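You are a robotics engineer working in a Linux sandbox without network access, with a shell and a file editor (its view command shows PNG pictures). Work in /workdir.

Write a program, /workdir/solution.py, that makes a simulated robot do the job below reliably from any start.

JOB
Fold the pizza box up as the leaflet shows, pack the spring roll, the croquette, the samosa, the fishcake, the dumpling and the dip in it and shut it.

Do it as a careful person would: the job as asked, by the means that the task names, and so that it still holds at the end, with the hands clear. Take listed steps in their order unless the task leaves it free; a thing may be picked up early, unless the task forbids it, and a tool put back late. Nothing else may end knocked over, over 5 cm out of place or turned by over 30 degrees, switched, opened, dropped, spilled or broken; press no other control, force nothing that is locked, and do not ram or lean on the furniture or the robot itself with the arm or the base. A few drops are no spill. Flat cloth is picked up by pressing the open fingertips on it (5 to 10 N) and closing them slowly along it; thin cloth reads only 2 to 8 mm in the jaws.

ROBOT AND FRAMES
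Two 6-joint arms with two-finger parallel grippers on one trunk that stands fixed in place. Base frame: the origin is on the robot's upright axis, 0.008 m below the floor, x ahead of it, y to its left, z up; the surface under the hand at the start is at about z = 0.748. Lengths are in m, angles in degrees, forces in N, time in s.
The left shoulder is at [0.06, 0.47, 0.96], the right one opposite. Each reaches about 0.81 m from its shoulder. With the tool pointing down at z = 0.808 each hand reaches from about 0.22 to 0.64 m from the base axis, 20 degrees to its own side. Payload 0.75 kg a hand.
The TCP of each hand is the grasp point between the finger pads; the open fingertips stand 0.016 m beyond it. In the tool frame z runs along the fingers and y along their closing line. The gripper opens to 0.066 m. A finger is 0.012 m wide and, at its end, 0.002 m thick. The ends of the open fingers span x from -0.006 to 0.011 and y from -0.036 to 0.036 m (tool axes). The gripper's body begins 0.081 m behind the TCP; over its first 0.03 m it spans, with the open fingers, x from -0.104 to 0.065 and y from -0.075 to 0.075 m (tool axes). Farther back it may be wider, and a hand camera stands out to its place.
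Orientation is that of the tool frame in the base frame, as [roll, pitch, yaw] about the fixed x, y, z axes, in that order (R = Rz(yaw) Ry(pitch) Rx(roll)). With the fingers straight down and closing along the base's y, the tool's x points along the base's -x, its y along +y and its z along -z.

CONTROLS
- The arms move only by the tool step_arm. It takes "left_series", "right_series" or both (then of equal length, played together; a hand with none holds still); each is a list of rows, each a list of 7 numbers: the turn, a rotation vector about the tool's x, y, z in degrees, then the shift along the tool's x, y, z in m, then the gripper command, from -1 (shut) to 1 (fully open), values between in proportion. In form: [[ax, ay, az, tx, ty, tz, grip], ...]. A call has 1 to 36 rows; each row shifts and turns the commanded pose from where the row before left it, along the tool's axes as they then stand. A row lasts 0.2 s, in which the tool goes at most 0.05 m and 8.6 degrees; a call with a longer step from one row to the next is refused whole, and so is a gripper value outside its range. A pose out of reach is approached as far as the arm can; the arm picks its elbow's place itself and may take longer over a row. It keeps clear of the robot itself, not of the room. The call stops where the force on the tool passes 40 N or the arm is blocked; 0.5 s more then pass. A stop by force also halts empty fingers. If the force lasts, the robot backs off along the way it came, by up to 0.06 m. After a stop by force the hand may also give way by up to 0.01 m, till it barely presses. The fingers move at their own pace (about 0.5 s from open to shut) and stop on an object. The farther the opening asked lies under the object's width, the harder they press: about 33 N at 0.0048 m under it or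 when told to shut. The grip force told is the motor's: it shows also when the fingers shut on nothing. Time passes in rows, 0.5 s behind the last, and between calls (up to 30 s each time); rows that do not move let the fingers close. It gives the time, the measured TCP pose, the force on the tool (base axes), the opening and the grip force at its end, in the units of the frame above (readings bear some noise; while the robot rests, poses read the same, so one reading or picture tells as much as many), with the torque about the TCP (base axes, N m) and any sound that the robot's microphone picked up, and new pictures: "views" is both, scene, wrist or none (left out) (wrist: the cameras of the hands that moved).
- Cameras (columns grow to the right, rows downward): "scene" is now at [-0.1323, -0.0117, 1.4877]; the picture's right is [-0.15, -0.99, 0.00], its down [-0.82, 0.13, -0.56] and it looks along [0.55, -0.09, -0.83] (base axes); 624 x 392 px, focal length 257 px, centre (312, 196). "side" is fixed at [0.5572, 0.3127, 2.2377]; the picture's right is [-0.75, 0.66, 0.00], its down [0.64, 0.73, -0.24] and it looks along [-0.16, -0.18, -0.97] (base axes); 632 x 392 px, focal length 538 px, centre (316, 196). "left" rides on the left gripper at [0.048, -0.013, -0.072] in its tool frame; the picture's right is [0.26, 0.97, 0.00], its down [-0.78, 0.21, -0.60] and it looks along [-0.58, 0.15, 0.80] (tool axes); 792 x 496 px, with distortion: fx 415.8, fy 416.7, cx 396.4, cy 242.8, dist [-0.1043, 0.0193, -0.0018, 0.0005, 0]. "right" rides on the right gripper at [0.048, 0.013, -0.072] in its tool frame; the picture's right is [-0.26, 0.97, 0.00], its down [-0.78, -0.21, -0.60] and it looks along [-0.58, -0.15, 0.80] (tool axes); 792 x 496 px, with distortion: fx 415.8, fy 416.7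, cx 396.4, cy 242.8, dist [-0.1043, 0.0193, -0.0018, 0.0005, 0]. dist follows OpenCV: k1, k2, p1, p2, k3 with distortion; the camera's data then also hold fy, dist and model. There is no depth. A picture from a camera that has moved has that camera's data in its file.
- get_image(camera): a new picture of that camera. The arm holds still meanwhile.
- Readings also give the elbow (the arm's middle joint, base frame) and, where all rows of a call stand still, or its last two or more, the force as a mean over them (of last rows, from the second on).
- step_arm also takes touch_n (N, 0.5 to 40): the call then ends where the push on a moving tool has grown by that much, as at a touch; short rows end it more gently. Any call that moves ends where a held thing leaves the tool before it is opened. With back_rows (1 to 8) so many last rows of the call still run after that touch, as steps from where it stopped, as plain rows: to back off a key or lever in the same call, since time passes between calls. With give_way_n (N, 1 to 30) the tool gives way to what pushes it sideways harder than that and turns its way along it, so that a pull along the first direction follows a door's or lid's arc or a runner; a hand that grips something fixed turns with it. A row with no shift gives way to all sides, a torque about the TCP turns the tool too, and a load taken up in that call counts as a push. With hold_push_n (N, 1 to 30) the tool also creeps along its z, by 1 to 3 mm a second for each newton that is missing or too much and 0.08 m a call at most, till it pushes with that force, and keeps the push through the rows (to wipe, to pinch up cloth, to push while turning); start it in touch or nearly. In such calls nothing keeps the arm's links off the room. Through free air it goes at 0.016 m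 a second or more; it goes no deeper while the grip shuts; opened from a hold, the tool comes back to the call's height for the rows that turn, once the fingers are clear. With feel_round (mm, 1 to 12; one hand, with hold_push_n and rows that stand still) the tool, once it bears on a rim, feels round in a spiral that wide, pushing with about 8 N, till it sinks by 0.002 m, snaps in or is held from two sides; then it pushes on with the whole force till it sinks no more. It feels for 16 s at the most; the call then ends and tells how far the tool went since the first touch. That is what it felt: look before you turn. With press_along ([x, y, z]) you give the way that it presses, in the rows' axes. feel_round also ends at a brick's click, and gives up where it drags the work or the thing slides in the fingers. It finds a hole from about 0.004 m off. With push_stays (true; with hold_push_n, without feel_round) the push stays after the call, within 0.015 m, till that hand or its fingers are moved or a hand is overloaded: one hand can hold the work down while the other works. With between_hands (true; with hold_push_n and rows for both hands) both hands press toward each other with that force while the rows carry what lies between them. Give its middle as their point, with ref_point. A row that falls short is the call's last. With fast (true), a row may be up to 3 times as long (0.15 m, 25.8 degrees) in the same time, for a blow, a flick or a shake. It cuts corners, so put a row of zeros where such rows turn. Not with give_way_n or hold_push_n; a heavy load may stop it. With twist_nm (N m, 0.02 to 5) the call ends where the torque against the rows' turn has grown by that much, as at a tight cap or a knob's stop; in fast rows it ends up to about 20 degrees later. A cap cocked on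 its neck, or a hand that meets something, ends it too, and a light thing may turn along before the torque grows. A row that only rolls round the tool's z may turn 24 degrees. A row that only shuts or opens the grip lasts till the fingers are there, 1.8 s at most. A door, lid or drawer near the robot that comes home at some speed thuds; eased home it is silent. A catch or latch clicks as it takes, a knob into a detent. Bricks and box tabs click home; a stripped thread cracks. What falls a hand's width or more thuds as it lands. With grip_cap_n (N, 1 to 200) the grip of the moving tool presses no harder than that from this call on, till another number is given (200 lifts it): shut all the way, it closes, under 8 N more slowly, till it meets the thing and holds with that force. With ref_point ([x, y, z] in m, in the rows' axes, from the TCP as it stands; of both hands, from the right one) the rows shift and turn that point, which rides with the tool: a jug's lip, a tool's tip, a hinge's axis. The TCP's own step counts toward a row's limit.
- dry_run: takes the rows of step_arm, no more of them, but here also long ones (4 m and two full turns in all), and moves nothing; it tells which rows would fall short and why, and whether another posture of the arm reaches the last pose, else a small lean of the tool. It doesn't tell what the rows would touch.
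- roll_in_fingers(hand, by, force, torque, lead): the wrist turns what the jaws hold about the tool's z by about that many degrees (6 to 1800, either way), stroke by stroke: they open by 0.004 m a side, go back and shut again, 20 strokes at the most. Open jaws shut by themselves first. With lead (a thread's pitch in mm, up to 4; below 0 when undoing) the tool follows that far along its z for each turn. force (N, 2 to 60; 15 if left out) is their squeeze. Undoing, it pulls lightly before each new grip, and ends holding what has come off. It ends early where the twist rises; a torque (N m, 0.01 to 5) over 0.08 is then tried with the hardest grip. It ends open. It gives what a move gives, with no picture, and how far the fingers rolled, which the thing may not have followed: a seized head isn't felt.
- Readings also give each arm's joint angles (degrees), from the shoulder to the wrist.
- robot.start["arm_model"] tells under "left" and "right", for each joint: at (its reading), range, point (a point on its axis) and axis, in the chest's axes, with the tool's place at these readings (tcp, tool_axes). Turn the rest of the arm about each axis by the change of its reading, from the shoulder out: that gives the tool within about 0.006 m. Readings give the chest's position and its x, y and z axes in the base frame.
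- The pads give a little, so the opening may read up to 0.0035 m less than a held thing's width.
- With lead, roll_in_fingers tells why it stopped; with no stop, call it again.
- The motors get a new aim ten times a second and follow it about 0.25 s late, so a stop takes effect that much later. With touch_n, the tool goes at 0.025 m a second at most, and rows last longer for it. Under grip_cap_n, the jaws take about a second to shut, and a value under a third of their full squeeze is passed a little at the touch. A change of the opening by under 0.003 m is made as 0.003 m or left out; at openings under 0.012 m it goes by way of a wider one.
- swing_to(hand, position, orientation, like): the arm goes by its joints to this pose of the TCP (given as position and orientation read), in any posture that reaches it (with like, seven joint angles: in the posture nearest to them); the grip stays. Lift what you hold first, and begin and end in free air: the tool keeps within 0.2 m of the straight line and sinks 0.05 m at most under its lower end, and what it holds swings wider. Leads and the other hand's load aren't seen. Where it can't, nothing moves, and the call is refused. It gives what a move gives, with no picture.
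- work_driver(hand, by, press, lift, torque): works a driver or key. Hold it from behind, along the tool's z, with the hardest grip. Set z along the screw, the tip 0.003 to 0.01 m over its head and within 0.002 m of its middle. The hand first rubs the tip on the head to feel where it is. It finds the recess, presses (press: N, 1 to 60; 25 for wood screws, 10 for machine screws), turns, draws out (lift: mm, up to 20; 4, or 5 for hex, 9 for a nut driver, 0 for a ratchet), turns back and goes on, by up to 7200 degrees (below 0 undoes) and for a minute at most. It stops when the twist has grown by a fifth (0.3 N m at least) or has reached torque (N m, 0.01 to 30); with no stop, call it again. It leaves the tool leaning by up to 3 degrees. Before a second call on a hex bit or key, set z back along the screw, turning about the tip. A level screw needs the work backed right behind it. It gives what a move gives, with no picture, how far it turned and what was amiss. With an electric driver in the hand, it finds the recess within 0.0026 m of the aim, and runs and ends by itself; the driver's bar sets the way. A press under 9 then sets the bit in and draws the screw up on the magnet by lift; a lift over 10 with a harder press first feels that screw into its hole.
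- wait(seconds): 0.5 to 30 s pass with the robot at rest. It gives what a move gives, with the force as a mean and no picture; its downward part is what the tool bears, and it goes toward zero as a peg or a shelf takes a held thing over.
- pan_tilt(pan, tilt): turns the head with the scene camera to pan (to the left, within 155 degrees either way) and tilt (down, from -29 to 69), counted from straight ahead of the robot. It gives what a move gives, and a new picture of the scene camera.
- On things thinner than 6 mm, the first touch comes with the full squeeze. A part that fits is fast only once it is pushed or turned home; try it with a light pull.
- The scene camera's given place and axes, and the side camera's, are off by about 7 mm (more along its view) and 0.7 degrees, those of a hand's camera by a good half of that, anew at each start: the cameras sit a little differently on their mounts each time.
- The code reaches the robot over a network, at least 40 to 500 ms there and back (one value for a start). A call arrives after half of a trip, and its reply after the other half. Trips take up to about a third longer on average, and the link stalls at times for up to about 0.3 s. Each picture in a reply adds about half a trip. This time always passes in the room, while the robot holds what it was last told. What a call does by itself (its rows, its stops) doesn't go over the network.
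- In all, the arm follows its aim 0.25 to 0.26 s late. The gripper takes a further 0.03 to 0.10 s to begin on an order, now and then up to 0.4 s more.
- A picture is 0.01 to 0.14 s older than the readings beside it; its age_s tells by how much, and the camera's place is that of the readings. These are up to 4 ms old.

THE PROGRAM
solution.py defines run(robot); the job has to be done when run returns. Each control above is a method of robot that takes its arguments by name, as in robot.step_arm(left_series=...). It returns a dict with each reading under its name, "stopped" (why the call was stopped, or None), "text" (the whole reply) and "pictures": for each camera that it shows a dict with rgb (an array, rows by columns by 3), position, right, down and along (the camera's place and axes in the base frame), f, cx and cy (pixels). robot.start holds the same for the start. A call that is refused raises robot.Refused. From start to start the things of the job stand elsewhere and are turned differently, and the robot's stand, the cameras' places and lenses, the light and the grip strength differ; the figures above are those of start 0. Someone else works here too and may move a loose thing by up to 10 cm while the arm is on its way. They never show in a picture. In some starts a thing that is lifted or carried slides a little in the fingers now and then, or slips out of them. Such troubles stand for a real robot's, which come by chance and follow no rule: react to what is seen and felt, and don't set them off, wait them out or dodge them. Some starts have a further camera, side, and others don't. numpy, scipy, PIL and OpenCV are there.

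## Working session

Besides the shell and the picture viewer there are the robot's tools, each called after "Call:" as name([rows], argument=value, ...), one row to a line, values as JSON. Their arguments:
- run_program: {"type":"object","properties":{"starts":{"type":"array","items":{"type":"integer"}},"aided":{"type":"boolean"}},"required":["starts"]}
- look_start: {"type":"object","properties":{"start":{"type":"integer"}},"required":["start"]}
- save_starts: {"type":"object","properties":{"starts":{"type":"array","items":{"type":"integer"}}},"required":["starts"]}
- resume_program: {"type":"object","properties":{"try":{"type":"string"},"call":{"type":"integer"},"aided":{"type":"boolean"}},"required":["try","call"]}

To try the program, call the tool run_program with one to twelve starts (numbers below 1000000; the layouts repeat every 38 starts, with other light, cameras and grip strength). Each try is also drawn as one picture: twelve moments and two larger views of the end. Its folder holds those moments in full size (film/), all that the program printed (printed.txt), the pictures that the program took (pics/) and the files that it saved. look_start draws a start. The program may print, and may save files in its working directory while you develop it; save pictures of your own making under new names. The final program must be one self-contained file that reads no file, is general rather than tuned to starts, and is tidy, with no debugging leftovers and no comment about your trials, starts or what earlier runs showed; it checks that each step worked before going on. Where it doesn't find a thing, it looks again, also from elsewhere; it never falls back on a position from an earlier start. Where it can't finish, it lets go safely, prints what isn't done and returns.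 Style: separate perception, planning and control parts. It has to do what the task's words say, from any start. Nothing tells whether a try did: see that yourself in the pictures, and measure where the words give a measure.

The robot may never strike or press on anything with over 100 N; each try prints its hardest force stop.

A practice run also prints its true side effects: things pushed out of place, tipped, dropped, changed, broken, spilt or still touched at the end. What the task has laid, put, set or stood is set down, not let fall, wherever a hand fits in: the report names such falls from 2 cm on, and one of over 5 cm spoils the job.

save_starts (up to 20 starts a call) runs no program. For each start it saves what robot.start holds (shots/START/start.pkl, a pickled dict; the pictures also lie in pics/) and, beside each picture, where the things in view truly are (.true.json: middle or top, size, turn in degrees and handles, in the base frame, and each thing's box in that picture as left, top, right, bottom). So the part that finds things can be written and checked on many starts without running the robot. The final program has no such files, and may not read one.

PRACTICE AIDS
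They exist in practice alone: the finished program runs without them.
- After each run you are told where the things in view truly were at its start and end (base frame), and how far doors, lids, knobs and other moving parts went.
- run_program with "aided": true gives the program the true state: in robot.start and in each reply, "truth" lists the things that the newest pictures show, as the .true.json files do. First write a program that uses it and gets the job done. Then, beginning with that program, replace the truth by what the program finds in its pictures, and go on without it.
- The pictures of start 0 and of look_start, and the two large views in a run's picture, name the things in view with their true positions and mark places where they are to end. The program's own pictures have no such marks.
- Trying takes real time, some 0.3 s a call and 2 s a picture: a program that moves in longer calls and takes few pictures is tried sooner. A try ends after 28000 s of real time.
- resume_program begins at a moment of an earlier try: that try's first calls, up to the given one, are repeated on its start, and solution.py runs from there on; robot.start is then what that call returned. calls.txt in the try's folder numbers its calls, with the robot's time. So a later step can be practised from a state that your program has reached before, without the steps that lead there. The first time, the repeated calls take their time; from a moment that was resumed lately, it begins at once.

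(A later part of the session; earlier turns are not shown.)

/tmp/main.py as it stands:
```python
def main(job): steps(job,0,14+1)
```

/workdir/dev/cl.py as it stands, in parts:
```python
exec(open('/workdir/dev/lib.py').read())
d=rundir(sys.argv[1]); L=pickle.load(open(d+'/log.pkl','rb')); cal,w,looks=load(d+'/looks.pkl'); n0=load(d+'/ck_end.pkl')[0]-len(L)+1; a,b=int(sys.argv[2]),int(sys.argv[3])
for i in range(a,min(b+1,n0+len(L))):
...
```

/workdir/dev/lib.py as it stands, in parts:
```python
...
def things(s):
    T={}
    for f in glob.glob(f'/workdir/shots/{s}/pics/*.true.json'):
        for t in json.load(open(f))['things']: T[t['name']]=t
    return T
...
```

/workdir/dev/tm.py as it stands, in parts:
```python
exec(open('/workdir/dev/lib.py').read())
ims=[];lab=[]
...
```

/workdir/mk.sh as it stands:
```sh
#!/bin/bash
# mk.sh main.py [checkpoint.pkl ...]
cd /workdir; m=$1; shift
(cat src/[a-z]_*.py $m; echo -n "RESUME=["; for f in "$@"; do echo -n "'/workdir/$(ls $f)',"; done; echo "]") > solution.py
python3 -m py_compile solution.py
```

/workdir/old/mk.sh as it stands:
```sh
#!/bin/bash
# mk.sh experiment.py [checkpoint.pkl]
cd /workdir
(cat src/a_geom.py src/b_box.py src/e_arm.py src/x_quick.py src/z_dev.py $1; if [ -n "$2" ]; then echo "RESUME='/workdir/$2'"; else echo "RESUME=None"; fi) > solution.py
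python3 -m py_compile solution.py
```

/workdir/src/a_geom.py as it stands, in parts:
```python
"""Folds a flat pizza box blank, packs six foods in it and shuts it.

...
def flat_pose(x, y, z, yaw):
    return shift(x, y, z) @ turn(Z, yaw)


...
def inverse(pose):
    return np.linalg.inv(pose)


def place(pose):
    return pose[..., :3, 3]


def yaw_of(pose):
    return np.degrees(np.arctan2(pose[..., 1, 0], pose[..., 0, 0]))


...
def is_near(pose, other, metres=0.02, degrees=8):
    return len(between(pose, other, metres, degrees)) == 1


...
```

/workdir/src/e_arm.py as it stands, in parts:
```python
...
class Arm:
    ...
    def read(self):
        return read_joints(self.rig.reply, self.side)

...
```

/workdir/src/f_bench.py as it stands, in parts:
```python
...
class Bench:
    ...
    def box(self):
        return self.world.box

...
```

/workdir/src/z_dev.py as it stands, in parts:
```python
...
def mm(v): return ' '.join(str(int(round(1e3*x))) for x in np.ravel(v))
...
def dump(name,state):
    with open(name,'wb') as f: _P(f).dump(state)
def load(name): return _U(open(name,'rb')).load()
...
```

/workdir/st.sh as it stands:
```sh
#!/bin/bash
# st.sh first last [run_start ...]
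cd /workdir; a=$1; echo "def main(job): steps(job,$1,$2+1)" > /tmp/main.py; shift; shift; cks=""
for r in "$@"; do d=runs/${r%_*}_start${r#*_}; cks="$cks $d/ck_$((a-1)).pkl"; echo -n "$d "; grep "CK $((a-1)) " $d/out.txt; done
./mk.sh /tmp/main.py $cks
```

Call:
save_starts(starts=[82,83,84,85,86,87,88,89,90,91,92,93,94,95,96,43,119,157,115,153])

```text
shots/82: start.pkl, pics/000_scene.true.json, pics/000_right.true.json, pics/000_left.true.json, pics/000_side.true.json
shots/83: start.pkl, pics/000_scene.true.json, pics/000_right.true.json, pics/000_left.true.json, pics/000_side.true.json
shots/84: start.pkl, pics/000_scene.true.json, pics/000_right.true.json, pics/000_left.true.json, pics/000_side.true.json
shots/85: start.pkl, pics/000_scene.true.json, pics/000_right.true.json, pics/000_left.true.json, pics/000_side.true.json
shots/86: start.pkl, pics/000_scene.true.json, pics/000_right.true.json, pics/000_left.true.json, pics/000_side.true.json
shots/87: start.pkl, pics/000_scene.true.json, pics/000_right.true.json, pics/000_left.true.json, pics/000_side.true.json
shots/88: start.pkl, pics/000_scene.true.json, pics/000_right.true.json, pics/000_left.true.json, pics/000_side.true.json
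shots/89: start.pkl, pics/000_scene.true.json, pics/000_right.true.json, pics/000_left.true.json, pics/000_side.true.json
shots/90: start.pkl, pics/000_scene.true.json, pics/000_right.true.json, pics/000_left.true.json, pics/000_side.true.json
shots/91: start.pkl, pics/000_scene.true.json, pics/000_right.true.json, pics/000_left.true.json, pics/000_side.true.json
shots/92: start.pkl, pics/000_scene.true.json, pics/000_right.true.json, pics/000_left.true.json, pics/000_side.true.json
shots/93: start.pkl, pics/000_scene.true.json, pics/000_right.true.json, pics/000_left.true.json, pics/000_side.true.json
shots/94: start.pkl, pics/000_scene.true.json, pics/000_right.true.json, pics/000_left.true.json, pics/000_side.true.json
shots/95: start.pkl, pics/000_scene.true.json, pics/000_right.true.json, pics/000_left.true.json, pics/000_side.true.json
shots/96: start.pkl, pics/000_scene.true.json, pics/000_right.true.json, pics/000_left.true.json, pics/000_side.true.json
shots/43: start.pkl, pics/000_scene.true.json, pics/000_right.true.json, pics/000_left.true.json, pics/000_side.true.json
shots/119: start.pkl, pics/000_scene.true.json, pics/000_right.true.json, pics/000_left.true.json, pics/000_side.true.json
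shots/157: start.pkl, pics/000_scene.true.json, pics/000_right.true.json, pics/000_left.true.json, pics/000_side.true.json
shots/115: start.pkl, pics/000_scene.true.json, pics/000_right.true.json, pics/000_left.true.json, pics/000_side.true.json
shots/153: start.pkl, pics/000_scene.true.json, pics/000_right.true.json, pics/000_left.true.json, pics/000_side.true.json
```

```bash
cd /workdir; cat > dev/stands.py <<'E'
exec(open('/workdir/dev/lib.py').read())
def boxof(s):
    T=things(s); b=T.get('pizza box')
    return None if b is None else flat_pose(*b['centre'],b['yaw'])
same=[]
for s in sorted(int(x) for x in os.listdir('shots')):
    if s<38 or s<int(sys.argv[1]): continue
    A,B=boxof(s%38),boxof(s)
    if B is None: print(s,s%38,'no box',list(things(s))[:3]); continue
    D=A@inverse(B)
    if is_near(A,B,0.006,2): same.append(s)
    else: print(s,s%38,'box',mm(place(B)[:2]),round(yaw_of(B)),'robot moved',mm(place(D)),round(yaw_of(D)))
print('same',same)
E
python3 dev/stands.py 0
python3 - <<'E'
exec(open('/workdir/dev/lib.py').read())
for s in (42,44,48,50,51,52,59,63,65,75):
    d=sorted(glob.glob(f'runs/*_start{s}'))[0]
    try:
        L=pickle.load(open(d+'/log.pkl','rb')); b=[t for t in L[0][2]['truth'] if t['name']=='pizza box'][0]; a=things(s%38)['pizza box']; print(s,mm(np.subtract(b['centre'],a['centre'])),b['yaw']-a['yaw'])
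    except Exception as e: print(s,e)
E
```

```text
38 0 box 317 192 21 robot moved 0 0 9 0
43 5 box 386 220 -13 robot moved -50 50 -17 0
83 7 box 337 248 -3 robot moved 0 0 11 0
86 10 box 253 247 2 robot moved 0 0 7 0
90 14 box 406 276 7 robot moved -51 -48 -6 0
91 15 box 626 273 -25 robot moved -63 -77 -1 0
95 19 box 362 89 -7 robot moved 0 0 6 0
96 20 box 405 352 -13 robot moved -47 -53 -16 0
115 1 box 318 288 16 robot moved 10 -100 10 0
119 5 box 336 270 -13 robot moved 0 0 -11 0
153 1 box 318 288 16 robot moved 10 -100 11 0
same [39, 82, 84, 85, 87, 88, 89, 92, 93, 94, 157]
42 0 0 -4 0.0
44 0 0 10 0.0
48 0 0 -1 0.0
50 0 0 -11 0.0
51 0 0 -8 0.0
52 0 0 1 0.0
59 0 0 -10 0.0
63 0 0 7 0.0
65 0 0 0 0.0
75 -10 -99 7 0.0
```

Call:
save_starts(starts=[97,98,99,100,101,102,103,104,105,106,107,108,109,110,111,112,113,53,58,129])

```text
shots/97: start.pkl, pics/000_scene.true.json, pics/000_right.true.json, pics/000_left.true.json, pics/000_side.true.json
shots/98: start.pkl, pics/000_scene.true.json, pics/000_right.true.json, pics/000_left.true.json, pics/000_side.true.json
shots/99: start.pkl, pics/000_scene.true.json, pics/000_right.true.json, pics/000_left.true.json, pics/000_side.true.json
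shots/100: start.pkl, pics/000_scene.true.json, pics/000_right.true.json, pics/000_left.true.json, pics/000_side.true.json
shots/101: start.pkl, pics/000_scene.true.json, pics/000_right.true.json, pics/000_left.true.json, pics/000_side.true.json
shots/102: start.pkl, pics/000_scene.true.json, pics/000_right.true.json, pics/000_left.true.json, pics/000_side.true.json
shots/103: start.pkl, pics/000_scene.true.json, pics/000_right.true.json, pics/000_left.true.json, pics/000_side.true.json
shots/104: start.pkl, pics/000_scene.true.json, pics/000_right.true.json, pics/000_left.true.json, pics/000_side.true.json
shots/105: start.pkl, pics/000_scene.true.json, pics/000_right.true.json, pics/000_left.true.json, pics/000_side.true.json
shots/106: start.pkl, pics/000_scene.true.json, pics/000_right.true.json, pics/000_left.true.json, pics/000_side.true.json
shots/107: start.pkl, pics/000_scene.true.json, pics/000_right.true.json, pics/000_left.true.json, pics/000_side.true.json
shots/108: start.pkl, pics/000_scene.true.json, pics/000_right.true.json, pics/000_left.true.json, pics/000_side.true.json
shots/109: start.pkl, pics/000_scene.true.json, pics/000_right.true.json, pics/000_left.true.json, pics/000_side.true.json
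shots/110: start.pkl, pics/000_scene.true.json, pics/000_right.true.json, pics/000_left.true.json, pics/000_side.true.json
shots/111: start.pkl, pics/000_scene.true.json, pics/000_right.true.json, pics/000_left.true.json, pics/000_side.true.json
shots/112: start.pkl, pics/000_scene.true.json, pics/000_right.true.json, pics/000_left.true.json, pics/000_side.true.json
shots/113: start.pkl, pics/000_scene.true.json, pics/000_right.true.json, pics/000_left.true.json, pics/000_side.true.json
shots/53: start.pkl, pics/000_scene.true.json, pics/000_right.true.json, pics/000_left.true.json, pics/000_side.true.json
shots/58: start.pkl, pics/000_scene.true.json, pics/000_right.true.json, pics/000_left.true.json, pics/000_side.true.json
shots/129: start.pkl, pics/000_scene.true.json, pics/000_right.true.json, pics/000_left.true.json, pics/000_side.true.json
```

Call:
save_starts(starts=[167,205,243,134,172,210,248,195,233,271,128,166,204,151,189,227,191,229,281,286])

```text
shots/167: start.pkl, pics/000_scene.true.json, pics/000_right.true.json, pics/000_left.true.json, pics/000_side.true.json
shots/205: start.pkl, pics/000_scene.true.json, pics/000_right.true.json, pics/000_left.true.json, pics/000_side.true.json
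shots/243: start.pkl, pics/000_scene.true.json, pics/000_right.true.json, pics/000_left.true.json, pics/000_side.true.json
shots/134: start.pkl, pics/000_scene.true.json, pics/000_right.true.json, pics/000_left.true.json, pics/000_side.true.json
shots/172: start.pkl, pics/000_scene.true.json, pics/000_right.true.json, pics/000_left.true.json, pics/000_side.true.json
shots/210: start.pkl, pics/000_scene.true.json, pics/000_right.true.json, pics/000_left.true.json, pics/000_side.true.json
shots/248: start.pkl, pics/000_scene.true.json, pics/000_right.true.json, pics/000_left.true.json, pics/000_side.true.json
shots/195: start.pkl, pics/000_scene.true.json, pics/000_right.true.json, pics/000_left.true.json, pics/000_side.true.json
shots/233: start.pkl, pics/000_scene.true.json, pics/000_right.true.json, pics/000_left.true.json, pics/000_side.true.json
shots/271: start.pkl, pics/000_scene.true.json, pics/000_right.true.json, pics/000_left.true.json, pics/000_side.true.json
shots/128: start.pkl, pics/000_scene.true.json, pics/000_right.true.json, pics/000_left.true.json, pics/000_side.true.json
shots/166: start.pkl, pics/000_scene.true.json, pics/000_right.true.json, pics/000_left.true.json, pics/000_side.true.json
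shots/204: start.pkl, pics/000_scene.true.json, pics/000_right.true.json, pics/000_left.true.json, pics/000_side.true.json
shots/151: start.pkl, pics/000_scene.true.json, pics/000_right.true.json, pics/000_left.true.json, pics/000_side.true.json
shots/189: start.pkl, pics/000_scene.true.json, pics/000_right.true.json, pics/000_left.true.json, pics/000_side.true.json
shots/227: start.pkl, pics/000_scene.true.json, pics/000_right.true.json, pics/000_left.true.json, pics/000_side.true.json
shots/191: start.pkl, pics/000_scene.true.json, pics/000_right.true.json, pics/000_left.true.json, pics/000_side.true.json
shots/229: start.pkl, pics/000_scene.true.json, pics/000_right.true.json, pics/000_left.true.json, pics/000_side.true.json
shots/281: start.pkl, pics/000_scene.true.json, pics/000_right.true.json, pics/000_left.true.json, pics/000_side.true.json
shots/286: start.pkl, pics/000_scene.true.json, pics/000_right.true.json, pics/000_left.true.json, pics/000_side.true.json
```

```bash
cd /workdir; sed -i 's/if is_near(A,B,0.006,2)/if is_near(A,B,0.025,2)/; s/for s in sorted(int(x) for x in os.listdir(.shots.)):/for s in sorted((int(x) for x in os.listdir("shots")),key=lambda s:(s%38,s)):/' dev/stands.py; python3 dev/stands.py 0
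```

```text
115 1 box 318 288 16 robot moved 10 -100 10 0
153 1 box 318 288 16 robot moved 10 -100 11 0
191 1 box 318 288 16 robot moved 10 -100 6 0
43 5 box 386 220 -13 robot moved -50 50 -17 0
271 5 box 636 309 -58 robot moved 105 -398 -14 45
90 14 box 406 276 7 robot moved -51 -48 -6 0
204 14 box 403 176 7 robot moved -48 52 -10 0
53 15 box 345 194 20 robot moved 182 303 -18 -45
91 15 box 626 273 -25 robot moved -63 -77 -1 0
129 15 box 633 203 -25 robot moved -70 -7 -16 0
167 15 box 626 274 -25 robot moved -63 -78 -5 0
205 15 box 626 273 -25 robot moved -63 -77 -12 0
243 15 box 626 273 -25 robot moved -63 -77 -1 0
281 15 box 626 274 -25 robot moved -63 -78 -9 0
96 20 box 405 352 -13 robot moved -47 -53 -16 0
210 20 box 405 352 -13 robot moved -47 -53 -17 0
151 37 box 361 222 -13 robot moved 10 99 -13 0
189 37 box 361 222 -13 robot moved 10 99 -8 0
227 37 box 361 222 -13 robot moved 10 99 -10 0
same [38, 39, 229, 119, 157, 195, 233, 82, 83, 84, 85, 86, 87, 88, 89, 128, 166, 92, 93, 94, 95, 58, 134, 172, 248, 286, 97, 98, 99, 100, 101, 102, 103, 104, 105, 106, 107, 108, 109, 110, 111, 112, 113]
```

```bash
cd /workdir; ./st.sh 0 0
```

```text
(no output)
```

Call:
run_program(starts=[43,90,204,53,91,129,96,271], aided=true)

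```text
start 43: the program ran to its end; ended at 153 s after 64 calls; force stops 0; side effects: none; picture: runs/094_start43/film.png
truly, at the start (base frame, m): pizza box middle [0.386, 0.22, 0.751], turned -13.0 degrees; spring roll middle [0.493, -0.086, 0.772], turned -141.0 degrees; pizza box inside top [0.387, 0.222, 0.753], turned -13.0 degrees; croquette middle [0.5, -0.165, 0.772], turned -150.0 degrees; samosa middle [0.578, -0.127, 0.77], turned -135.0 degrees; fishcake middle [0.542, -0.233, 0.769], turned -145.0 degrees; dumpling middle [0.62, -0.197, 0.773], turned -153.0 degrees; dip middle [0.628, -0.277, 0.775], turned -130.0 degrees; pizza box front wall middle [0.357, 0.091, 0.751], turned to -0.0 degrees (shut 90.0, open 0.0); pizza box wall top middle [0.351, 0.063, 0.751], turned to -0.0 degrees (shut 90.0, open 0.0); pizza box inner wall middle [0.344, 0.036, 0.751], turned to 0.0 degrees (shut 90.0, open 0.0); pizza box left front ear middle [0.233, 0.119, 0.751], turned to -0.0 degrees (shut 90.0, open 0.0); pizza box right front ear middle [0.481, 0.063, 0.751], turned to -0.0 degrees (shut 90.0, open 0.0); pizza box left side middle [0.262, 0.249, 0.751], turned to 0.0 degrees (shut 90.0, open 0.0); pizza box right side middle [0.51, 0.192, 0.751], turned to 0.0 degrees (shut 90.0, open 0.0); pizza box back wall middle [0.416, 0.349, 0.751], turned to -0.0 degrees (shut 90.0, open 0.0)
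truly, at the end (base frame, m): pizza box middle [0.386, 0.22, 0.751], turned -13.0 degrees; spring roll middle [0.493, -0.086, 0.772], turned -141.0 degrees; pizza box inside top [0.387, 0.222, 0.753], turned -13.0 degrees; croquette middle [0.5, -0.165, 0.772], turned -150.0 degrees; samosa middle [0.578, -0.127, 0.77], turned -135.0 degrees; fishcake middle [0.542, -0.233, 0.769], turned -145.0 degrees; dumpling middle [0.62, -0.197, 0.773], turned -153.0 degrees; dip middle [0.628, -0.277, 0.775], turned -130.0 degrees; pizza box left back ear middle [0.292, 0.377, 0.751], turned to 0.0 degrees (shut 90.0, open 0.0); pizza box left lid wing middle [0.33, 0.503, 0.751], turned to 0.0 degrees (shut 90.0, open 0.0); pizza box back wall middle [0.416, 0.349, 0.751], turned to -0.0 degrees (shut 90.0, open 0.0); pizza box lid middle [0.444, 0.473, 0.751], turned to 0.0 degrees (shut 90.0, open 0.0); pizza box left side middle [0.262, 0.249, 0.751], turned to 0.0 degrees (shut 90.0, open 0.0); pizza box lid flap middle [0.471, 0.593, 0.751], turned to 0.0 degrees (shut 90.0, open 0.0); pizza box right lid wing middle [0.559, 0.451, 0.751], turned to 0.0 degrees (shut 90.0, open 0.0); pizza box right back ear middle [0.539, 0.321, 0.751], turned to 0.0 degrees (shut 90.0, open 0.0)
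truly, parts that move: pizza box front wall turns from 90 (shut) to 0 (open) degrees: -0 at the start, -0 to -0 on the way, -0 at the end; pizza box wall top turns from 90 (shut) to 0 (open) degrees: -0 at the start, -0 to -0 on the way, -0 at the end; pizza box inner wall turns from 90 (shut) to 0 (open) degrees: 0 at the start, 0 to 0 on the way, 0 at the end; pizza box left front ear turns from 90 (shut) to 0 (open) degrees: -0 at the start, -0 to -0 on the way, -0 at the end; pizza box right front ear turns from 90 (shut) to 0 (open) degrees: -0 at the start, -0 to -0 on the way, -0 at the end; pizza box left side turns from 90 (shut) to 0 (open) degrees: 0 at the start, 0 to 0 on the way, 0 at the end; pizza box right side turns from 90 (shut) to 0 (open) degrees: 0 at the start, 0 to 0 on the way, 0 at the end; pizza box back wall turns from 90 (shut) to 0 (open) degrees: -0 at the start, -0 to -0 on the way, -0 at the end

start 90: the program ran to its end; ended at 146 s after 64 calls; force stops 0; side effects: none; picture: runs/094_start90/film.png
truly, at the start (base frame, m): pizza box middle [0.406, 0.276, 0.744], turned 7.0 degrees; spring roll middle [0.315, -0.06, 0.764], turned -90.0 degrees; pizza box inside top [0.406, 0.278, 0.746], turned 7.0 degrees; croquette middle [0.38, -0.105, 0.765], turned -99.0 degrees; samosa middle [0.4, -0.021, 0.763], turned -84.0 degrees; fishcake middle [0.459, -0.116, 0.762], turned -94.0 degrees; dumpling middle [0.48, -0.032, 0.766], turned -102.0 degrees; dip middle [0.547, -0.077, 0.768], turned -79.0 degrees; chopping board middle [0.432, -0.069, 0.748], turned -94.0 degrees; pizza box left front ear middle [0.295, 0.13, 0.744], turned to -0.0 degrees (shut 90.0, open 0.0); pizza box front wall middle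 [0.421, 0.145, 0.744], turned to -0.0 degrees (shut 90.0, open 0.0); pizza box wall top middle [0.425, 0.116, 0.744], turned to -0.0 degrees (shut 90.0, open 0.0); pizza box left side middle [0.28, 0.262, 0.744], turned to 0.0 degrees (shut 90.0, open 0.0); pizza box inner wall middle [0.428, 0.088, 0.744], turned to 0.0 degrees (shut 90.0, open 0.0); pizza box right front ear middle [0.547, 0.159, 0.744], turned to -0.0 degrees (shut 90.0, open 0.0); pizza box left back ear middle [0.265, 0.393, 0.744], turned to 0.0 degrees (shut 90.0, open 0.0)
truly, at the end (base frame, m): pizza box middle [0.406, 0.276, 0.744], turned 7.0 degrees; spring roll middle [0.315, -0.06, 0.764], turned -90.0 degrees; pizza box inside top [0.406, 0.278, 0.746], turned 7.0 degrees; croquette middle [0.38, -0.105, 0.765], turned -99.0 degrees; samosa middle [0.4, -0.021, 0.763], turned -84.0 degrees; fishcake middle [0.459, -0.116, 0.762], turned -94.0 degrees; dumpling middle [0.48, -0.032, 0.766], turned -102.0 degrees; dip middle [0.547, -0.077, 0.768], turned -79.0 degrees; pizza box left back ear middle [0.265, 0.393, 0.744], turned to 0.0 degrees (shut 90.0, open 0.0); pizza box back wall middle [0.391, 0.408, 0.744], turned to -0.0 degrees (shut 90.0, open 0.0); pizza box left lid wing middle [0.259, 0.524, 0.744], turned to 0.0 degrees (shut 90.0, open 0.0); pizza box lid middle [0.376, 0.534, 0.744], turned to 0.0 degrees (shut 90.0, open 0.0); pizza box left side middle [0.28, 0.262, 0.744], turned to 0.0 degrees (shut 90.0, open 0.0); pizza box right back ear middle [0.517, 0.422, 0.744], turned to 0.0 degrees (shut 90.0, open 0.0); pizza box right lid wing middle [0.492, 0.551, 0.744], turned to 0.0 degrees (shut 90.0, open 0.0); pizza box lid flap middle [0.362, 0.656, 0.744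], turned to 0.0 degrees (shut 90.0, open 0.0)
truly, parts that move: pizza box left front ear turns from 90 (shut) to 0 (open) degrees: -0 at the start, -0 to -0 on the way, -0 at the end; pizza box front wall turns from 90 (shut) to 0 (open) degrees: -0 at the start, -0 to -0 on the way, -0 at the end; pizza box wall top turns from 90 (shut) to 0 (open) degrees: -0 at the start, -0 to -0 on the way, -0 at the end; pizza box left side turns from 90 (shut) to 0 (open) degrees: 0 at the start, 0 to 0 on the way, 0 at the end; pizza box inner wall turns from 90 (shut) to 0 (open) degrees: 0 at the start, 0 to 0 on the way, 0 at the end; pizza box right front ear turns from 90 (shut) to 0 (open) degrees: -0 at the start, -0 to -0 on the way, -0 at the end; pizza box left back ear turns from 90 (shut) to 0 (open) degrees: 0 at the start, 0 to 0 on the way, 0 at the end; pizza box right side turns from 90 (shut) to 0 (open) degrees: 0 at the start, 0 to 0 on the way, 0 at the end

start 204: the program ran to its end; ended at 128 s after 63 calls; force stops 0; side effects: none; picture: runs/094_start204/film.png
truly, at the start (base frame, m): pizza box middle [0.403, 0.176, 0.748], turned 7.0 degrees; spring roll middle [0.311, -0.16, 0.768], turned -90.0 degrees; pizza box inside top [0.403, 0.178, 0.749], turned 7.0 degrees; croquette middle [0.376, -0.205, 0.769], turned -99.0 degrees; samosa middle [0.397, -0.121, 0.767], turned -84.0 degrees; fishcake middle [0.456, -0.216, 0.765], turned -94.0 degrees; dumpling middle [0.477, -0.132, 0.769], turned -102.0 degrees; dip middle [0.544, -0.177, 0.772], turned -79.0 degrees; chopping board middle [0.429, -0.169, 0.751], turned -94.0 degrees; pizza box left side middle [0.277, 0.162, 0.748], turned to 0.0 degrees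 (shut 90.0, open 0.0); pizza box left front ear middle [0.292, 0.03, 0.748], turned to -0.0 degrees (shut 90.0, open 0.0); pizza box front wall middle [0.418, 0.045, 0.748], turned to -0.0 degrees (shut 90.0, open 0.0); pizza box wall top middle [0.421, 0.016, 0.748], turned to -0.0 degrees (shut 90.0, open 0.0); pizza box inner wall middle [0.425, -0.012, 0.748], turned to 0.0 degrees (shut 90.0, open 0.0); pizza box right side middle [0.529, 0.191, 0.748], turned to 0.0 degrees (shut 90.0, open 0.0); pizza box right front ear middle [0.544, 0.059, 0.748], turned to -0.0 degrees (shut 90.0, open 0.0)
truly, at the end (base frame, m): pizza box middle [0.403, 0.176, 0.748], turned 7.0 degrees; spring roll middle [0.311, -0.16, 0.768], turned -90.0 degrees; pizza box inside top [0.403, 0.178, 0.749], turned 7.0 degrees; croquette middle [0.376, -0.205, 0.769], turned -99.0 degrees; samosa middle [0.397, -0.121, 0.767], turned -84.0 degrees; fishcake middle [0.456, -0.216, 0.765], turned -94.0 degrees; dumpling middle [0.477, -0.132, 0.769], turned -102.0 degrees; dip middle [0.544, -0.177, 0.772], turned -79.0 degrees; pizza box left lid wing middle [0.256, 0.424, 0.748], turned to 0.0 degrees (shut 90.0, open 0.0); pizza box lid middle [0.373, 0.434, 0.748], turned to 0.0 degrees (shut 90.0, open 0.0); pizza box left back ear middle [0.262, 0.293, 0.748], turned to 0.0 degrees (shut 90.0, open 0.0); pizza box lid flap middle [0.359, 0.556, 0.748], turned to 0.0 degrees (shut 90.0, open 0.0); pizza box back wall middle [0.388, 0.308, 0.748], turned to -0.0 degrees (shut 90.0, open 0.0); pizza box right lid wing middle [0.489, 0.451, 0.748], turned to 0.0 degrees (shut 90.0, open 0.0); pizza box right back ear middle [0.514, 0.322, 0.748], turned to 0.0 degrees (shut 90.0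, open 0.0); pizza box left side middle [0.277, 0.162, 0.748], turned to 0.0 degrees (shut 90.0, open 0.0)
truly, parts that move: pizza box left side turns from 90 (shut) to 0 (open) degrees: 0 at the start, 0 to 0 on the way, 0 at the end; pizza box left front ear turns from 90 (shut) to 0 (open) degrees: -0 at the start, -0 to -0 on the way, -0 at the end; pizza box front wall turns from 90 (shut) to 0 (open) degrees: -0 at the start, -0 to -0 on the way, -0 at the end; pizza box wall top turns from 90 (shut) to 0 (open) degrees: -0 at the start, -0 to -0 on the way, -0 at the end; pizza box inner wall turns from 90 (shut) to 0 (open) degrees: 0 at the start, 0 to 0 on the way, 0 at the end; pizza box right side turns from 90 (shut) to 0 (open) degrees: 0 at the start, 0 to 0 on the way, 0 at the end; pizza box right front ear turns from 90 (shut) to 0 (open) degrees: -0 at the start, -0 to -0 on the way, -0 at the end; pizza box left back ear turns from 90 (shut) to 0 (open) degrees: 0 at the start, 0 to 0 on the way, 0 at the end

start 53: the program ran to its end; ended at 149 s after 65 calls; force stops 0; side effects: none; picture: runs/094_start53/film.png
truly, at the start (base frame, m): pizza box middle [0.345, 0.194, 0.751], turned 20.0 degrees; spring roll middle [0.356, -0.215, 0.771], turned -91.0 degrees; pizza box inside top [0.345, 0.195, 0.753], turned 20.0 degrees; croquette middle [0.42, -0.261, 0.772], turned -100.0 degrees; samosa middle [0.442, -0.177, 0.77], turned -85.0 degrees; fishcake middle [0.499, -0.274, 0.769], turned -95.0 degrees; dumpling middle [0.522, -0.19, 0.773], turned -103.0 degrees; dip middle [0.588, -0.237, 0.775], turned -80.0 degrees; chopping board middle [0.473, -0.226, 0.755], turned -95.0 degrees; pizza box front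 wall middle [0.391, 0.07, 0.751], turned to -0.0 degrees (shut 90.0, open 0.0); pizza box wall top middle [0.401, 0.042, 0.751], turned to -0.0 degrees (shut 90.0, open 0.0); pizza box left front ear middle [0.272, 0.025, 0.751], turned to -0.0 degrees (shut 90.0, open 0.0); pizza box inner wall middle [0.411, 0.016, 0.751], turned to 0.0 degrees (shut 90.0, open 0.0); pizza box left side middle [0.226, 0.15, 0.751], turned to 0.0 degrees (shut 90.0, open 0.0); pizza box right front ear middle [0.51, 0.113, 0.751], turned to -0.0 degrees (shut 90.0, open 0.0); pizza box right side middle [0.464, 0.238, 0.751], turned to 0.0 degrees (shut 90.0, open 0.0)
truly, at the end (base frame, m): pizza box middle [0.345, 0.194, 0.751], turned 20.0 degrees; spring roll middle [0.356, -0.215, 0.771], turned -91.0 degrees; pizza box inside top [0.345, 0.195, 0.753], turned 20.0 degrees; croquette middle [0.42, -0.261, 0.772], turned -100.0 degrees; samosa middle [0.442, -0.177, 0.77], turned -85.0 degrees; fishcake middle [0.499, -0.274, 0.769], turned -95.0 degrees; dumpling middle [0.522, -0.19, 0.773], turned -103.0 degrees; dip middle [0.588, -0.237, 0.775], turned -80.0 degrees; pizza box lid middle [0.255, 0.437, 0.751], turned to -0.0 degrees (shut 90.0, open 0.0); pizza box right lid wing middle [0.364, 0.481, 0.751], turned to 0.0 degrees (shut 90.0, open 0.0); pizza box back wall middle [0.299, 0.318, 0.751], turned to -0.0 degrees (shut 90.0, open 0.0); pizza box right back ear middle [0.419, 0.361, 0.751], turned to 0.0 degrees (shut 90.0, open 0.0); pizza box left lid wing middle [0.144, 0.399, 0.751], turned to 0.0 degrees (shut 90.0, open 0.0); pizza box lid flap middle [0.213, 0.552, 0.751], turned to 0.0 degrees (shut 90.0, open 0.0); pizza box left back ear middle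 [0.18, 0.273, 0.751], turned to 0.0 degrees (shut 90.0, open 0.0); pizza box right side middle [0.464, 0.238, 0.751], turned to 0.0 degrees (shut 90.0, open 0.0)
truly, parts that move: pizza box front wall turns from 90 (shut) to 0 (open) degrees: -0 at the start, -0 to -0 on the way, -0 at the end; pizza box wall top turns from 90 (shut) to 0 (open) degrees: -0 at the start, -0 to -0 on the way, -0 at the end; pizza box left front ear turns from 90 (shut) to 0 (open) degrees: -0 at the start, -0 to -0 on the way, -0 at the end; pizza box inner wall turns from 90 (shut) to 0 (open) degrees: 0 at the start, 0 to 0 on the way, 0 at the end; pizza box left side turns from 90 (shut) to 0 (open) degrees: 0 at the start, 0 to 0 on the way, 0 at the end; pizza box right front ear turns from 90 (shut) to 0 (open) degrees: -0 at the start, -0 to -0 on the way, -0 at the end; pizza box right side turns from 90 (shut) to 0 (open) degrees: 0 at the start, 0 to 0 on the way, 0 at the end; pizza box back wall turns from 90 (shut) to 0 (open) degrees: -0 at the start, -0 to -0 on the way, -0 at the end

start 91: the program ran to its end; ended at 127 s after 63 calls; force stops 0; side effects: none; picture: runs/094_start91/film.png
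truly, at the start (base frame, m): pizza box middle [0.626, 0.273, 0.734], turned -25.0 degrees; spring roll middle [0.344, -0.023, 0.754], turned -136.0 degrees; pizza box inside top [0.627, 0.275, 0.735], turned -25.0 degrees; croquette middle [0.357, -0.101, 0.755], turned -145.0 degrees; samosa middle [0.432, -0.057, 0.753], turned -130.0 degrees; fishcake middle [0.404, -0.166, 0.751], turned -140.0 degrees; dumpling middle [0.479, -0.123, 0.755], turned -148.0 degrees; dip middle [0.493, -0.202, 0.758], turned -125.0 degrees; chopping board middle [0.42, -0.114, 0.737], turned -140.0 degrees; pizza box left front ear middle [0.455, 0.206, 0.734], turned to -0.0 degrees (shut 90.0, open 0.0); pizza box inner wall middle [0.547, 0.101, 0.734], turned to 0.0 degrees (shut 90.0, open 0.0); pizza box wall top middle [0.558, 0.127, 0.734], turned to -0.0 degrees (shut 90.0, open 0.0); pizza box front wall middle [0.571, 0.153, 0.734], turned to -0.0 degrees (shut 90.0, open 0.0); pizza box left side middle [0.51, 0.327, 0.734], turned to 0.0 degrees (shut 90.0, open 0.0)
truly, at the end (base frame, m): pizza box middle [0.626, 0.273, 0.734], turned -25.0 degrees; spring roll middle [0.344, -0.023, 0.754], turned -136.0 degrees; pizza box inside top [0.627, 0.275, 0.735], turned -25.0 degrees; croquette middle [0.357, -0.101, 0.755], turned -145.0 degrees; samosa middle [0.432, -0.057, 0.753], turned -130.0 degrees; fishcake middle [0.404, -0.166, 0.751], turned -140.0 degrees; dumpling middle [0.479, -0.123, 0.755], turned -148.0 degrees; dip middle [0.493, -0.202, 0.758], turned -125.0 degrees; pizza box left side middle [0.51, 0.327, 0.734], turned to 0.0 degrees (shut 90.0, open 0.0); pizza box left back ear middle [0.566, 0.446, 0.734], turned to 0.0 degrees (shut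 90.0, open 0.0); pizza box left front ear middle [0.455, 0.206, 0.734], turned to -0.0 degrees (shut 90.0, open 0.0)
truly, parts that move: pizza box left front ear turns from 90 (shut) to 0 (open) degrees: -0 at the start, -0 to -0 on the way, -0 at the end; pizza box inner wall turns from 90 (shut) to 0 (open) degrees: 0 at the start, 0 to 0 on the way, 0 at the end; pizza box wall top turns from 90 (shut) to 0 (open) degrees: -0 at the start, -0 to -0 on the way, -0 at the end; pizza box front wall turns from 90 (shut) to 0 (open) degrees: -0 at the start, -0 to -0 on the way, -0 at the end; pizza box left side turns from 90 (shut) to 0 (open) degrees: 0 at the start, 0 to 0 on the way, 0 at the end; pizza box left back ear turns from 90 (shut) to 0 (open) degrees: 0 at the start, 0 to 0 on the way, 0 at the end; pizza box left lid wing turns from 90 (shut) to 0 (open) degrees: 0 at the start, 0 to 0 on the way, 0 at the end; pizza box lid turns from 90 (shut) to 0 (open) degrees: -0 at the start, -0 to -0 on the way, -0 at the end

start 129: the program ran to its end; ended at 129 s after 63 calls; force stops 0; side effects: none; picture: runs/094_start129/film.png
truly, at the start (base frame, m): pizza box middle [0.633, 0.203, 0.749], turned -25.0 degrees; spring roll middle [0.352, -0.093, 0.769], turned -136.0 degrees; pizza box inside top [0.634, 0.205, 0.75], turned -25.0 degrees; croquette middle [0.364, -0.171, 0.77], turned -145.0 degrees; samosa middle [0.44, -0.127, 0.767], turned -130.0 degrees; fishcake middle [0.412, -0.236, 0.766], turned -140.0 degrees; dumpling middle [0.487, -0.193, 0.77], turned -148.0 degrees; dip middle [0.5, -0.273, 0.773], turned -125.0 degrees; chopping board middle [0.427, -0.184, 0.752], turned -140.0 degrees; pizza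 box left front ear middle [0.462, 0.136, 0.749], turned to -0.0 degrees (shut 90.0, open 0.0); pizza box left side middle [0.518, 0.256, 0.749], turned to 0.0 degrees (shut 90.0, open 0.0); pizza box inner wall middle [0.554, 0.031, 0.749], turned to 0.0 degrees (shut 90.0, open 0.0); pizza box wall top middle [0.566, 0.057, 0.749], turned to -0.0 degrees (shut 90.0, open 0.0); pizza box front wall middle [0.578, 0.083, 0.749], turned to -0.0 degrees (shut 90.0, open 0.0); pizza box left back ear middle [0.573, 0.376, 0.749], turned to 0.0 degrees (shut 90.0, open 0.0)
truly, at the end (base frame, m): pizza box middle [0.633, 0.203, 0.749], turned -25.0 degrees; spring roll middle [0.352, -0.093, 0.769], turned -136.0 degrees; pizza box inside top [0.634, 0.205, 0.75], turned -25.0 degrees; croquette middle [0.364, -0.171, 0.77], turned -145.0 degrees; samosa middle [0.44, -0.127, 0.767], turned -130.0 degrees; fishcake middle [0.412, -0.236, 0.766], turned -140.0 degrees; dumpling middle [0.487, -0.193, 0.77], turned -148.0 degrees; dip middle [0.5, -0.273, 0.773], turned -125.0 degrees; pizza box left side middle [0.518, 0.256, 0.749], turned to 0.0 degrees (shut 90.0, open 0.0); pizza box left back ear middle [0.573, 0.376, 0.749], turned to 0.0 degrees (shut 90.0, open 0.0); chopping board middle [0.427, -0.184, 0.752], turned -140.0 degrees
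truly, parts that move: pizza box left front ear turns from 90 (shut) to 0 (open) degrees: -0 at the start, -0 to -0 on the way, -0 at the end; pizza box left side turns from 90 (shut) to 0 (open) degrees: 0 at the start, 0 to 0 on the way, 0 at the end; pizza box inner wall turns from 90 (shut) to 0 (open) degrees: 0 at the start, 0 to 0 on the way, 0 at the end; pizza box wall top turns from 90 (shut) to 0 (open) degrees: -0 at the start, -0 to -0 on the way, -0 at the end; pizza box front wall turns from 90 (shut) to 0 (open) degrees: -0 at the start, -0 to -0 on the way, -0 at the end; pizza box left back ear turns from 90 (shut) to 0 (open) degrees: 0 at the start, 0 to 0 on the way, 0 at the end; pizza box left lid wing turns from 90 (shut) to 0 (open) degrees: 0 at the start, 0 to 0 on the way, 0 at the end; pizza box right front ear turns from 90 (shut) to 0 (open) degrees: -0 at the start, -0 to -0 on the way, -0 at the end

start 96: the program ran to its end; ended at 132 s after 64 calls; force stops 0; side effects: none; picture: runs/094_start96/film.png
truly, at the start (base frame, m): pizza box middle [0.405, 0.352, 0.749], turned -13.0 degrees; spring roll middle [0.378, 0.019, 0.77], turned -137.0 degrees; pizza box inside top [0.405, 0.353, 0.751], turned -13.0 degrees; croquette middle [0.39, -0.059, 0.771], turned -146.0 degrees; samosa middle [0.466, -0.015, 0.768], turned -131.0 degrees; fishcake middle [0.437, -0.124, 0.767], turned -141.0 degrees; dumpling middle [0.512, -0.081, 0.771], turned -149.0 degrees; dip middle [0.526, -0.161, 0.773], turned -126.0 degrees; chopping board middle [0.453, -0.072, 0.753], turned -141.0 degrees; pizza box inner wall middle [0.363, 0.167, 0.749], turned to 0.0 degrees (shut 90.0, open 0.0); pizza box wall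 top middle [0.369, 0.194, 0.749], turned to -0.0 degrees (shut 90.0, open 0.0); pizza box front wall middle [0.376, 0.223, 0.749], turned to -0.0 degrees (shut 90.0, open 0.0); pizza box left front ear middle [0.252, 0.25, 0.749], turned to -0.0 degrees (shut 90.0, open 0.0); pizza box right front ear middle [0.5, 0.195, 0.749], turned to -0.0 degrees (shut 90.0, open 0.0); pizza box left side middle [0.28, 0.379, 0.749], turned to 0.0 degrees (shut 90.0, open 0.0); pizza box right side middle [0.529, 0.324, 0.749], turned to 0.0 degrees (shut 90.0, open 0.0)
truly, at the end (base frame, m): pizza box middle [0.405, 0.352, 0.749], turned -13.0 degrees; spring roll middle [0.378, 0.019, 0.77], turned -137.0 degrees; pizza box inside top [0.405, 0.353, 0.751], turned -13.0 degrees; croquette middle [0.39, -0.059, 0.771], turned -146.0 degrees; samosa middle [0.466, -0.015, 0.768], turned -131.0 degrees; fishcake middle [0.437, -0.124, 0.767], turned -141.0 degrees; dumpling middle [0.512, -0.081, 0.771], turned -149.0 degrees; dip middle [0.526, -0.161, 0.773], turned -126.0 degrees; pizza box left side middle [0.28, 0.379, 0.749], turned to 0.0 degrees (shut 90.0, open 0.0); pizza box left back ear middle [0.309, 0.508, 0.749], turned to 0.0 degrees (shut 90.0, open 0.0); pizza box back wall middle [0.433, 0.481, 0.749], turned to -0.0 degrees (shut 90.0, open 0.0); pizza box left front ear middle [0.252, 0.25, 0.749], turned to -0.0 degrees (shut 90.0, open 0.0); pizza box left lid wing middle [0.347, 0.634, 0.749], turned to 0.0 degrees (shut 90.0, open 0.0); pizza box front wall middle [0.376, 0.223, 0.749], turned to -0.0 degrees (shut 90.0, open 0.0); pizza box lid middle [0.461, 0.605, 0.749], turned to 0.0 degrees (shut 90.0, open 0.0); pizza box wall top middle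 [0.369, 0.194, 0.749], turned to -0.0 degrees (shut 90.0, open 0.0)
truly, parts that move: pizza box inner wall turns from 90 (shut) to 0 (open) degrees: 0 at the start, 0 to 0 on the way, 0 at the end; pizza box wall top turns from 90 (shut) to 0 (open) degrees: -0 at the start, -0 to -0 on the way, -0 at the end; pizza box front wall turns from 90 (shut) to 0 (open) degrees: -0 at the start, -0 to -0 on the way, -0 at the end; pizza box left front ear turns from 90 (shut) to 0 (open) degrees: -0 at the start, -0 to -0 on the way, -0 at the end; pizza box right front ear turns from 90 (shut) to 0 (open) degrees: -0 at the start, -0 to -0 on the way, -0 at the end; pizza box left side turns from 90 (shut) to 0 (open) degrees: 0 at the start, 0 to 0 on the way, 0 at the end; pizza box right side turns from 90 (shut) to 0 (open) degrees: 0 at the start, 0 to 0 on the way, 0 at the end; pizza box back wall turns from 90 (shut) to 0 (open) degrees: -0 at the start, -0 to -0 on the way, -0 at the end

start 271: the program ran to its end; ended at 125 s after 63 calls; force stops 0; side effects: none; picture: runs/094_start271/film.png
truly, at the start (base frame, m): pizza box middle [0.636, 0.309, 0.748], turned -58.0 degrees; spring roll middle [0.495, 0.017, 0.769], turned 174.0 degrees; pizza box inside top [0.638, 0.31, 0.75], turned -58.0 degrees; croquette middle [0.444, -0.043, 0.769], turned 165.0 degrees; samosa middle [0.526, -0.072, 0.767], turned -180.0 degrees; fishcake middle [0.425, -0.121, 0.766], turned 170.0 degrees; dumpling middle [0.506, -0.151, 0.77], turned 162.0 degrees; dip middle [0.455, -0.213, 0.772], turned -175.0 degrees; pizza box inner wall middle [0.476, 0.208, 0.748], turned to 0.0 degrees (shut 90.0, open 0.0); chopping board middle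 [0.475, -0.099, 0.752], turned 170.0 degrees; pizza box wall top middle [0.5, 0.223, 0.748], turned to -0.0 degrees (shut 90.0, open 0.0); pizza box front wall middle [0.524, 0.239, 0.748], turned to -0.0 degrees (shut 90.0, open 0.0); pizza box left front ear middle [0.456, 0.346, 0.748], turned to -0.0 degrees (shut 90.0, open 0.0); pizza box right front ear middle [0.592, 0.131, 0.748], turned to -0.0 degrees (shut 90.0, open 0.0); pizza box left side middle [0.568, 0.417, 0.748], turned to 0.0 degrees (shut 90.0, open 0.0)
truly, at the end (base frame, m): pizza box middle [0.636, 0.309, 0.748], turned -58.0 degrees; spring roll middle [0.495, 0.017, 0.769], turned 174.0 degrees; pizza box inside top [0.638, 0.31, 0.75], turned -58.0 degrees; croquette middle [0.444, -0.043, 0.769], turned 165.0 degrees; samosa middle [0.526, -0.072, 0.767], turned -180.0 degrees; fishcake middle [0.425, -0.121, 0.766], turned 170.0 degrees; dumpling middle [0.506, -0.151, 0.77], turned 162.0 degrees; dip middle [0.455, -0.213, 0.772], turned -175.0 degrees; pizza box left front ear middle [0.456, 0.346, 0.748], turned to -0.0 degrees (shut 90.0, open 0.0); pizza box left side middle [0.568, 0.417, 0.748], turned to 0.0 degrees (shut 90.0, open 0.0); pizza box inner wall middle [0.476, 0.208, 0.748], turned to 0.0 degrees (shut 90.0, open 0.0); pizza box wall top middle [0.5, 0.223, 0.748], turned to -0.0 degrees (shut 90.0, open 0.0); pizza box front wall middle [0.524, 0.239, 0.748], turned to -0.0 degrees (shut 90.0, open 0.0)
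truly, parts that move: pizza box inner wall turns from 90 (shut) to 0 (open) degrees: 0 at the start, 0 to 0 on the way, 0 at the end; pizza box wall top turns from 90 (shut) to 0 (open) degrees: -0 at the start, -0 to -0 on the way, -0 at the end; pizza box front wall turns from 90 (shut) to 0 (open) degrees: -0 at the start, -0 to -0 on the way, -0 at the end; pizza box left front ear turns from 90 (shut) to 0 (open) degrees: -0 at the start, -0 to -0 on the way, -0 at the end; pizza box right front ear turns from 90 (shut) to 0 (open) degrees: -0 at the start, -0 to -0 on the way, -0 at the end; pizza box left side turns from 90 (shut) to 0 (open) degrees: 0 at the start, 0 to 0 on the way, 0 at the end; pizza box left back ear turns from 90 (shut) to 0 (open) degrees: 0 at the start, 0 to 0 on the way, 0 at the end; pizza box back wall turns from 90 (shut) to 0 (open) degrees: -0 at the start, -0 to -0 on the way, -0 at the end
```

```bash
cd /workdir; grep -h -E "survey|share|EXC" runs/094_start*/out.txt | cut -c1-200; python3 - <<'E'
exec(open('/workdir/dev/lib.py').read())
W=pickle.load(open('dev/worlds.pkl','rb')); print(type(W))
W=dict(enumerate(W)) if isinstance(W,list) else W
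for d in sorted(glob.glob('runs/094_start*'))+['runs/090_start77','runs/090_start81']:
    n,b=load(d+'/ck_0.pkl'); w=b.world; W[int(d.split('start')[1])]=(w.box.frame,w.board,w.leaflet,w.table_map,w.foods)
pickle.dump(W,open('dev/worlds.pkl','wb'))
E
rm -f /tmp/m.png; OMP_NUM_THREADS=1 python3 dev/sim.py 43 90 204 53 91 129 96 271
```

```text
[26] share board 0.96 0.69
[26] share leaflet 0.84 0.59
[63] survey box 632 208 y-24.4 err -1 5 -1 0.6 t0 leaf 799 48 -43 off [-0.1  0.1  0.   1.4  1.2 -0.1] [ 0.4  0.3 -0.4  0.1 -0.   0.3] di3 cr3 sa5 fi3 sp3 du2
[26] share board 0.94 0.61
[26] share leaflet 0.93 0.50
[63] survey box 403 184 y7.1 err 0 8 -2 0.1 t0 leaf 654 224 0 off [-0.8  0.3  0.1  4.1  1.1  0.9] [-1.1 -0.1 -0.1  5.  -0.3 -1.2] cr7 sa9 di7 du9 fi7 sp7
[26] share board 0.96 0.62
[26] share leaflet 0.85 0.56
[63] survey box 641 303 y-58.2 err 5 -6 -1 -0.2 t0 leaf 834 117 -42 off [-0.5 -0.1  0.1 -0.  -2.4 -1.6] [-0.6 -0.1 -0.1 -0.   0.8 -1.2] di4 du4 fi5 sa2 cr5 sp8
[26] share board 0.94 0.61
[26] share leaflet 0.93 0.53
[64] survey box 392 219 y-13.3 err 6 -1 0 -0.3 t0 leaf 657 220 2 off [-0.8 -0.4  0.2  0.1 -2.2 -1.8] [-0.5 -0.1 -0.  -0.1  0.7 -1.1] di4 du5 cr4 fi5 sa3 sp6
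[26] share board 0.95 0.70
[26] share leaflet 0.83 0.55
[65] survey box 343 196 y20.8 err -2 2 0 0.8 t0 leaf 571 201 1 off [-0.3  0.3 -0.4  1.4  1.5 -0.1] [ 0.3  0.1 -0.3  0.1  0.   0.2] sa7 du2 fi2 di3 cr2 sp2
[26] share board 0.94 0.68
[26] share leaflet 0.92 0.58
[64] survey box 403 284 y7.1 err -3 8 -2 0.1 t0 leaf 655 325 0 off [-0.8  0.3  0.2  4.   1.2  0.9] [-1.1 -0.2  0.2  4.9 -0.6 -1.2] cr7 di9 sa8 du10 fi7 sp7
[26] share board 0.95 0.68
[26] share leaflet 0.83 0.54
[63] survey box 625 278 y-24.4 err -1 5 0 0.6 t0 leaf 791 119 -44 off [-0.1  0.2 -0.3  1.4  1.4 -0.1] [ 0.4  0.3 -0.6 -0.   0.1  0.6] di4 cr3 fi3 du3 sa5 sp1
[26] share board 0.94 0.65
[26] share leaflet 0.93 0.55
[64] survey box 395 357 y-11.9 err -10 5 -3 1.1 t0 leaf 606 409 -2 off [-0.7  0.2  0.5  3.3  2.1  1.1] [ 0.8  0.3 -0.2 -0.3 -0.1  1.8] di7 cr7 fi6 du10 sp8 sa12
<class 'list'>
43: nNo [36,26,0] fFoeeeeR [38,24,0] Lwwf [38,6,8] {r15r29r25r15r15r15}C 10s
90: nNo [38,29,-8] fFoe2eeeR [39,22,0] Lwwf [35,17,-8] {l0l21l15r0>l0l25r25}C 7s
204: fFonNoe2 [39,25,0] eeeRLwwf [35,7,-8] {r15r25l25r15r15r0}C 7s
53: fFo [40,22,0] nNoeeeeRLwwf [33,7,-8] {r15r25r33r15r0r0}C 4s
91: <FAIL>f-78<FAIL>F-8<FAIL>o-9<FAIL>n0<FAIL>N1<FAIL>o-8 [59,21,-40] e [54,26,-48] ee<FAIL>e-10<FAIL>R-39 [51,17,0] Lw2wf<FAIL>{l0l21l15r0>l0r0>l15r0>l0}<FAIL>C-68 61s
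129: <FAIL>f-85<FAIL>F-91<FAIL>o-76<FAIL>n-8<FAIL>N-8<FAIL>o-8 [59,22,-48] e<FAIL>e-10e [53,15,16] e<FAIL>R-51L2w2w2f2 [48,10,-12] {l15r0>l21r0>l15r0>l15r0>l15r25}C 74s
96: n2N1o [34,36,8] fFo [35,40,0] e0e1e1e1<FAIL>R-46 [40,24,0] Lwwf<FAIL>{l0l15l15r0>l0r15>l0r0>l0}<FAIL>C-63 28s
271: n2N<FAIL>o-4 [54,24,48] fFo [57,29,-24] e0 [55,29,-44] e2e2<FAIL>e-10<FAIL>R-48 [50,19,0] Lwwf<FAIL>{l21l21r15>l15r15>l15r15>l15r15>l15}<FAIL>C-69 30s
```

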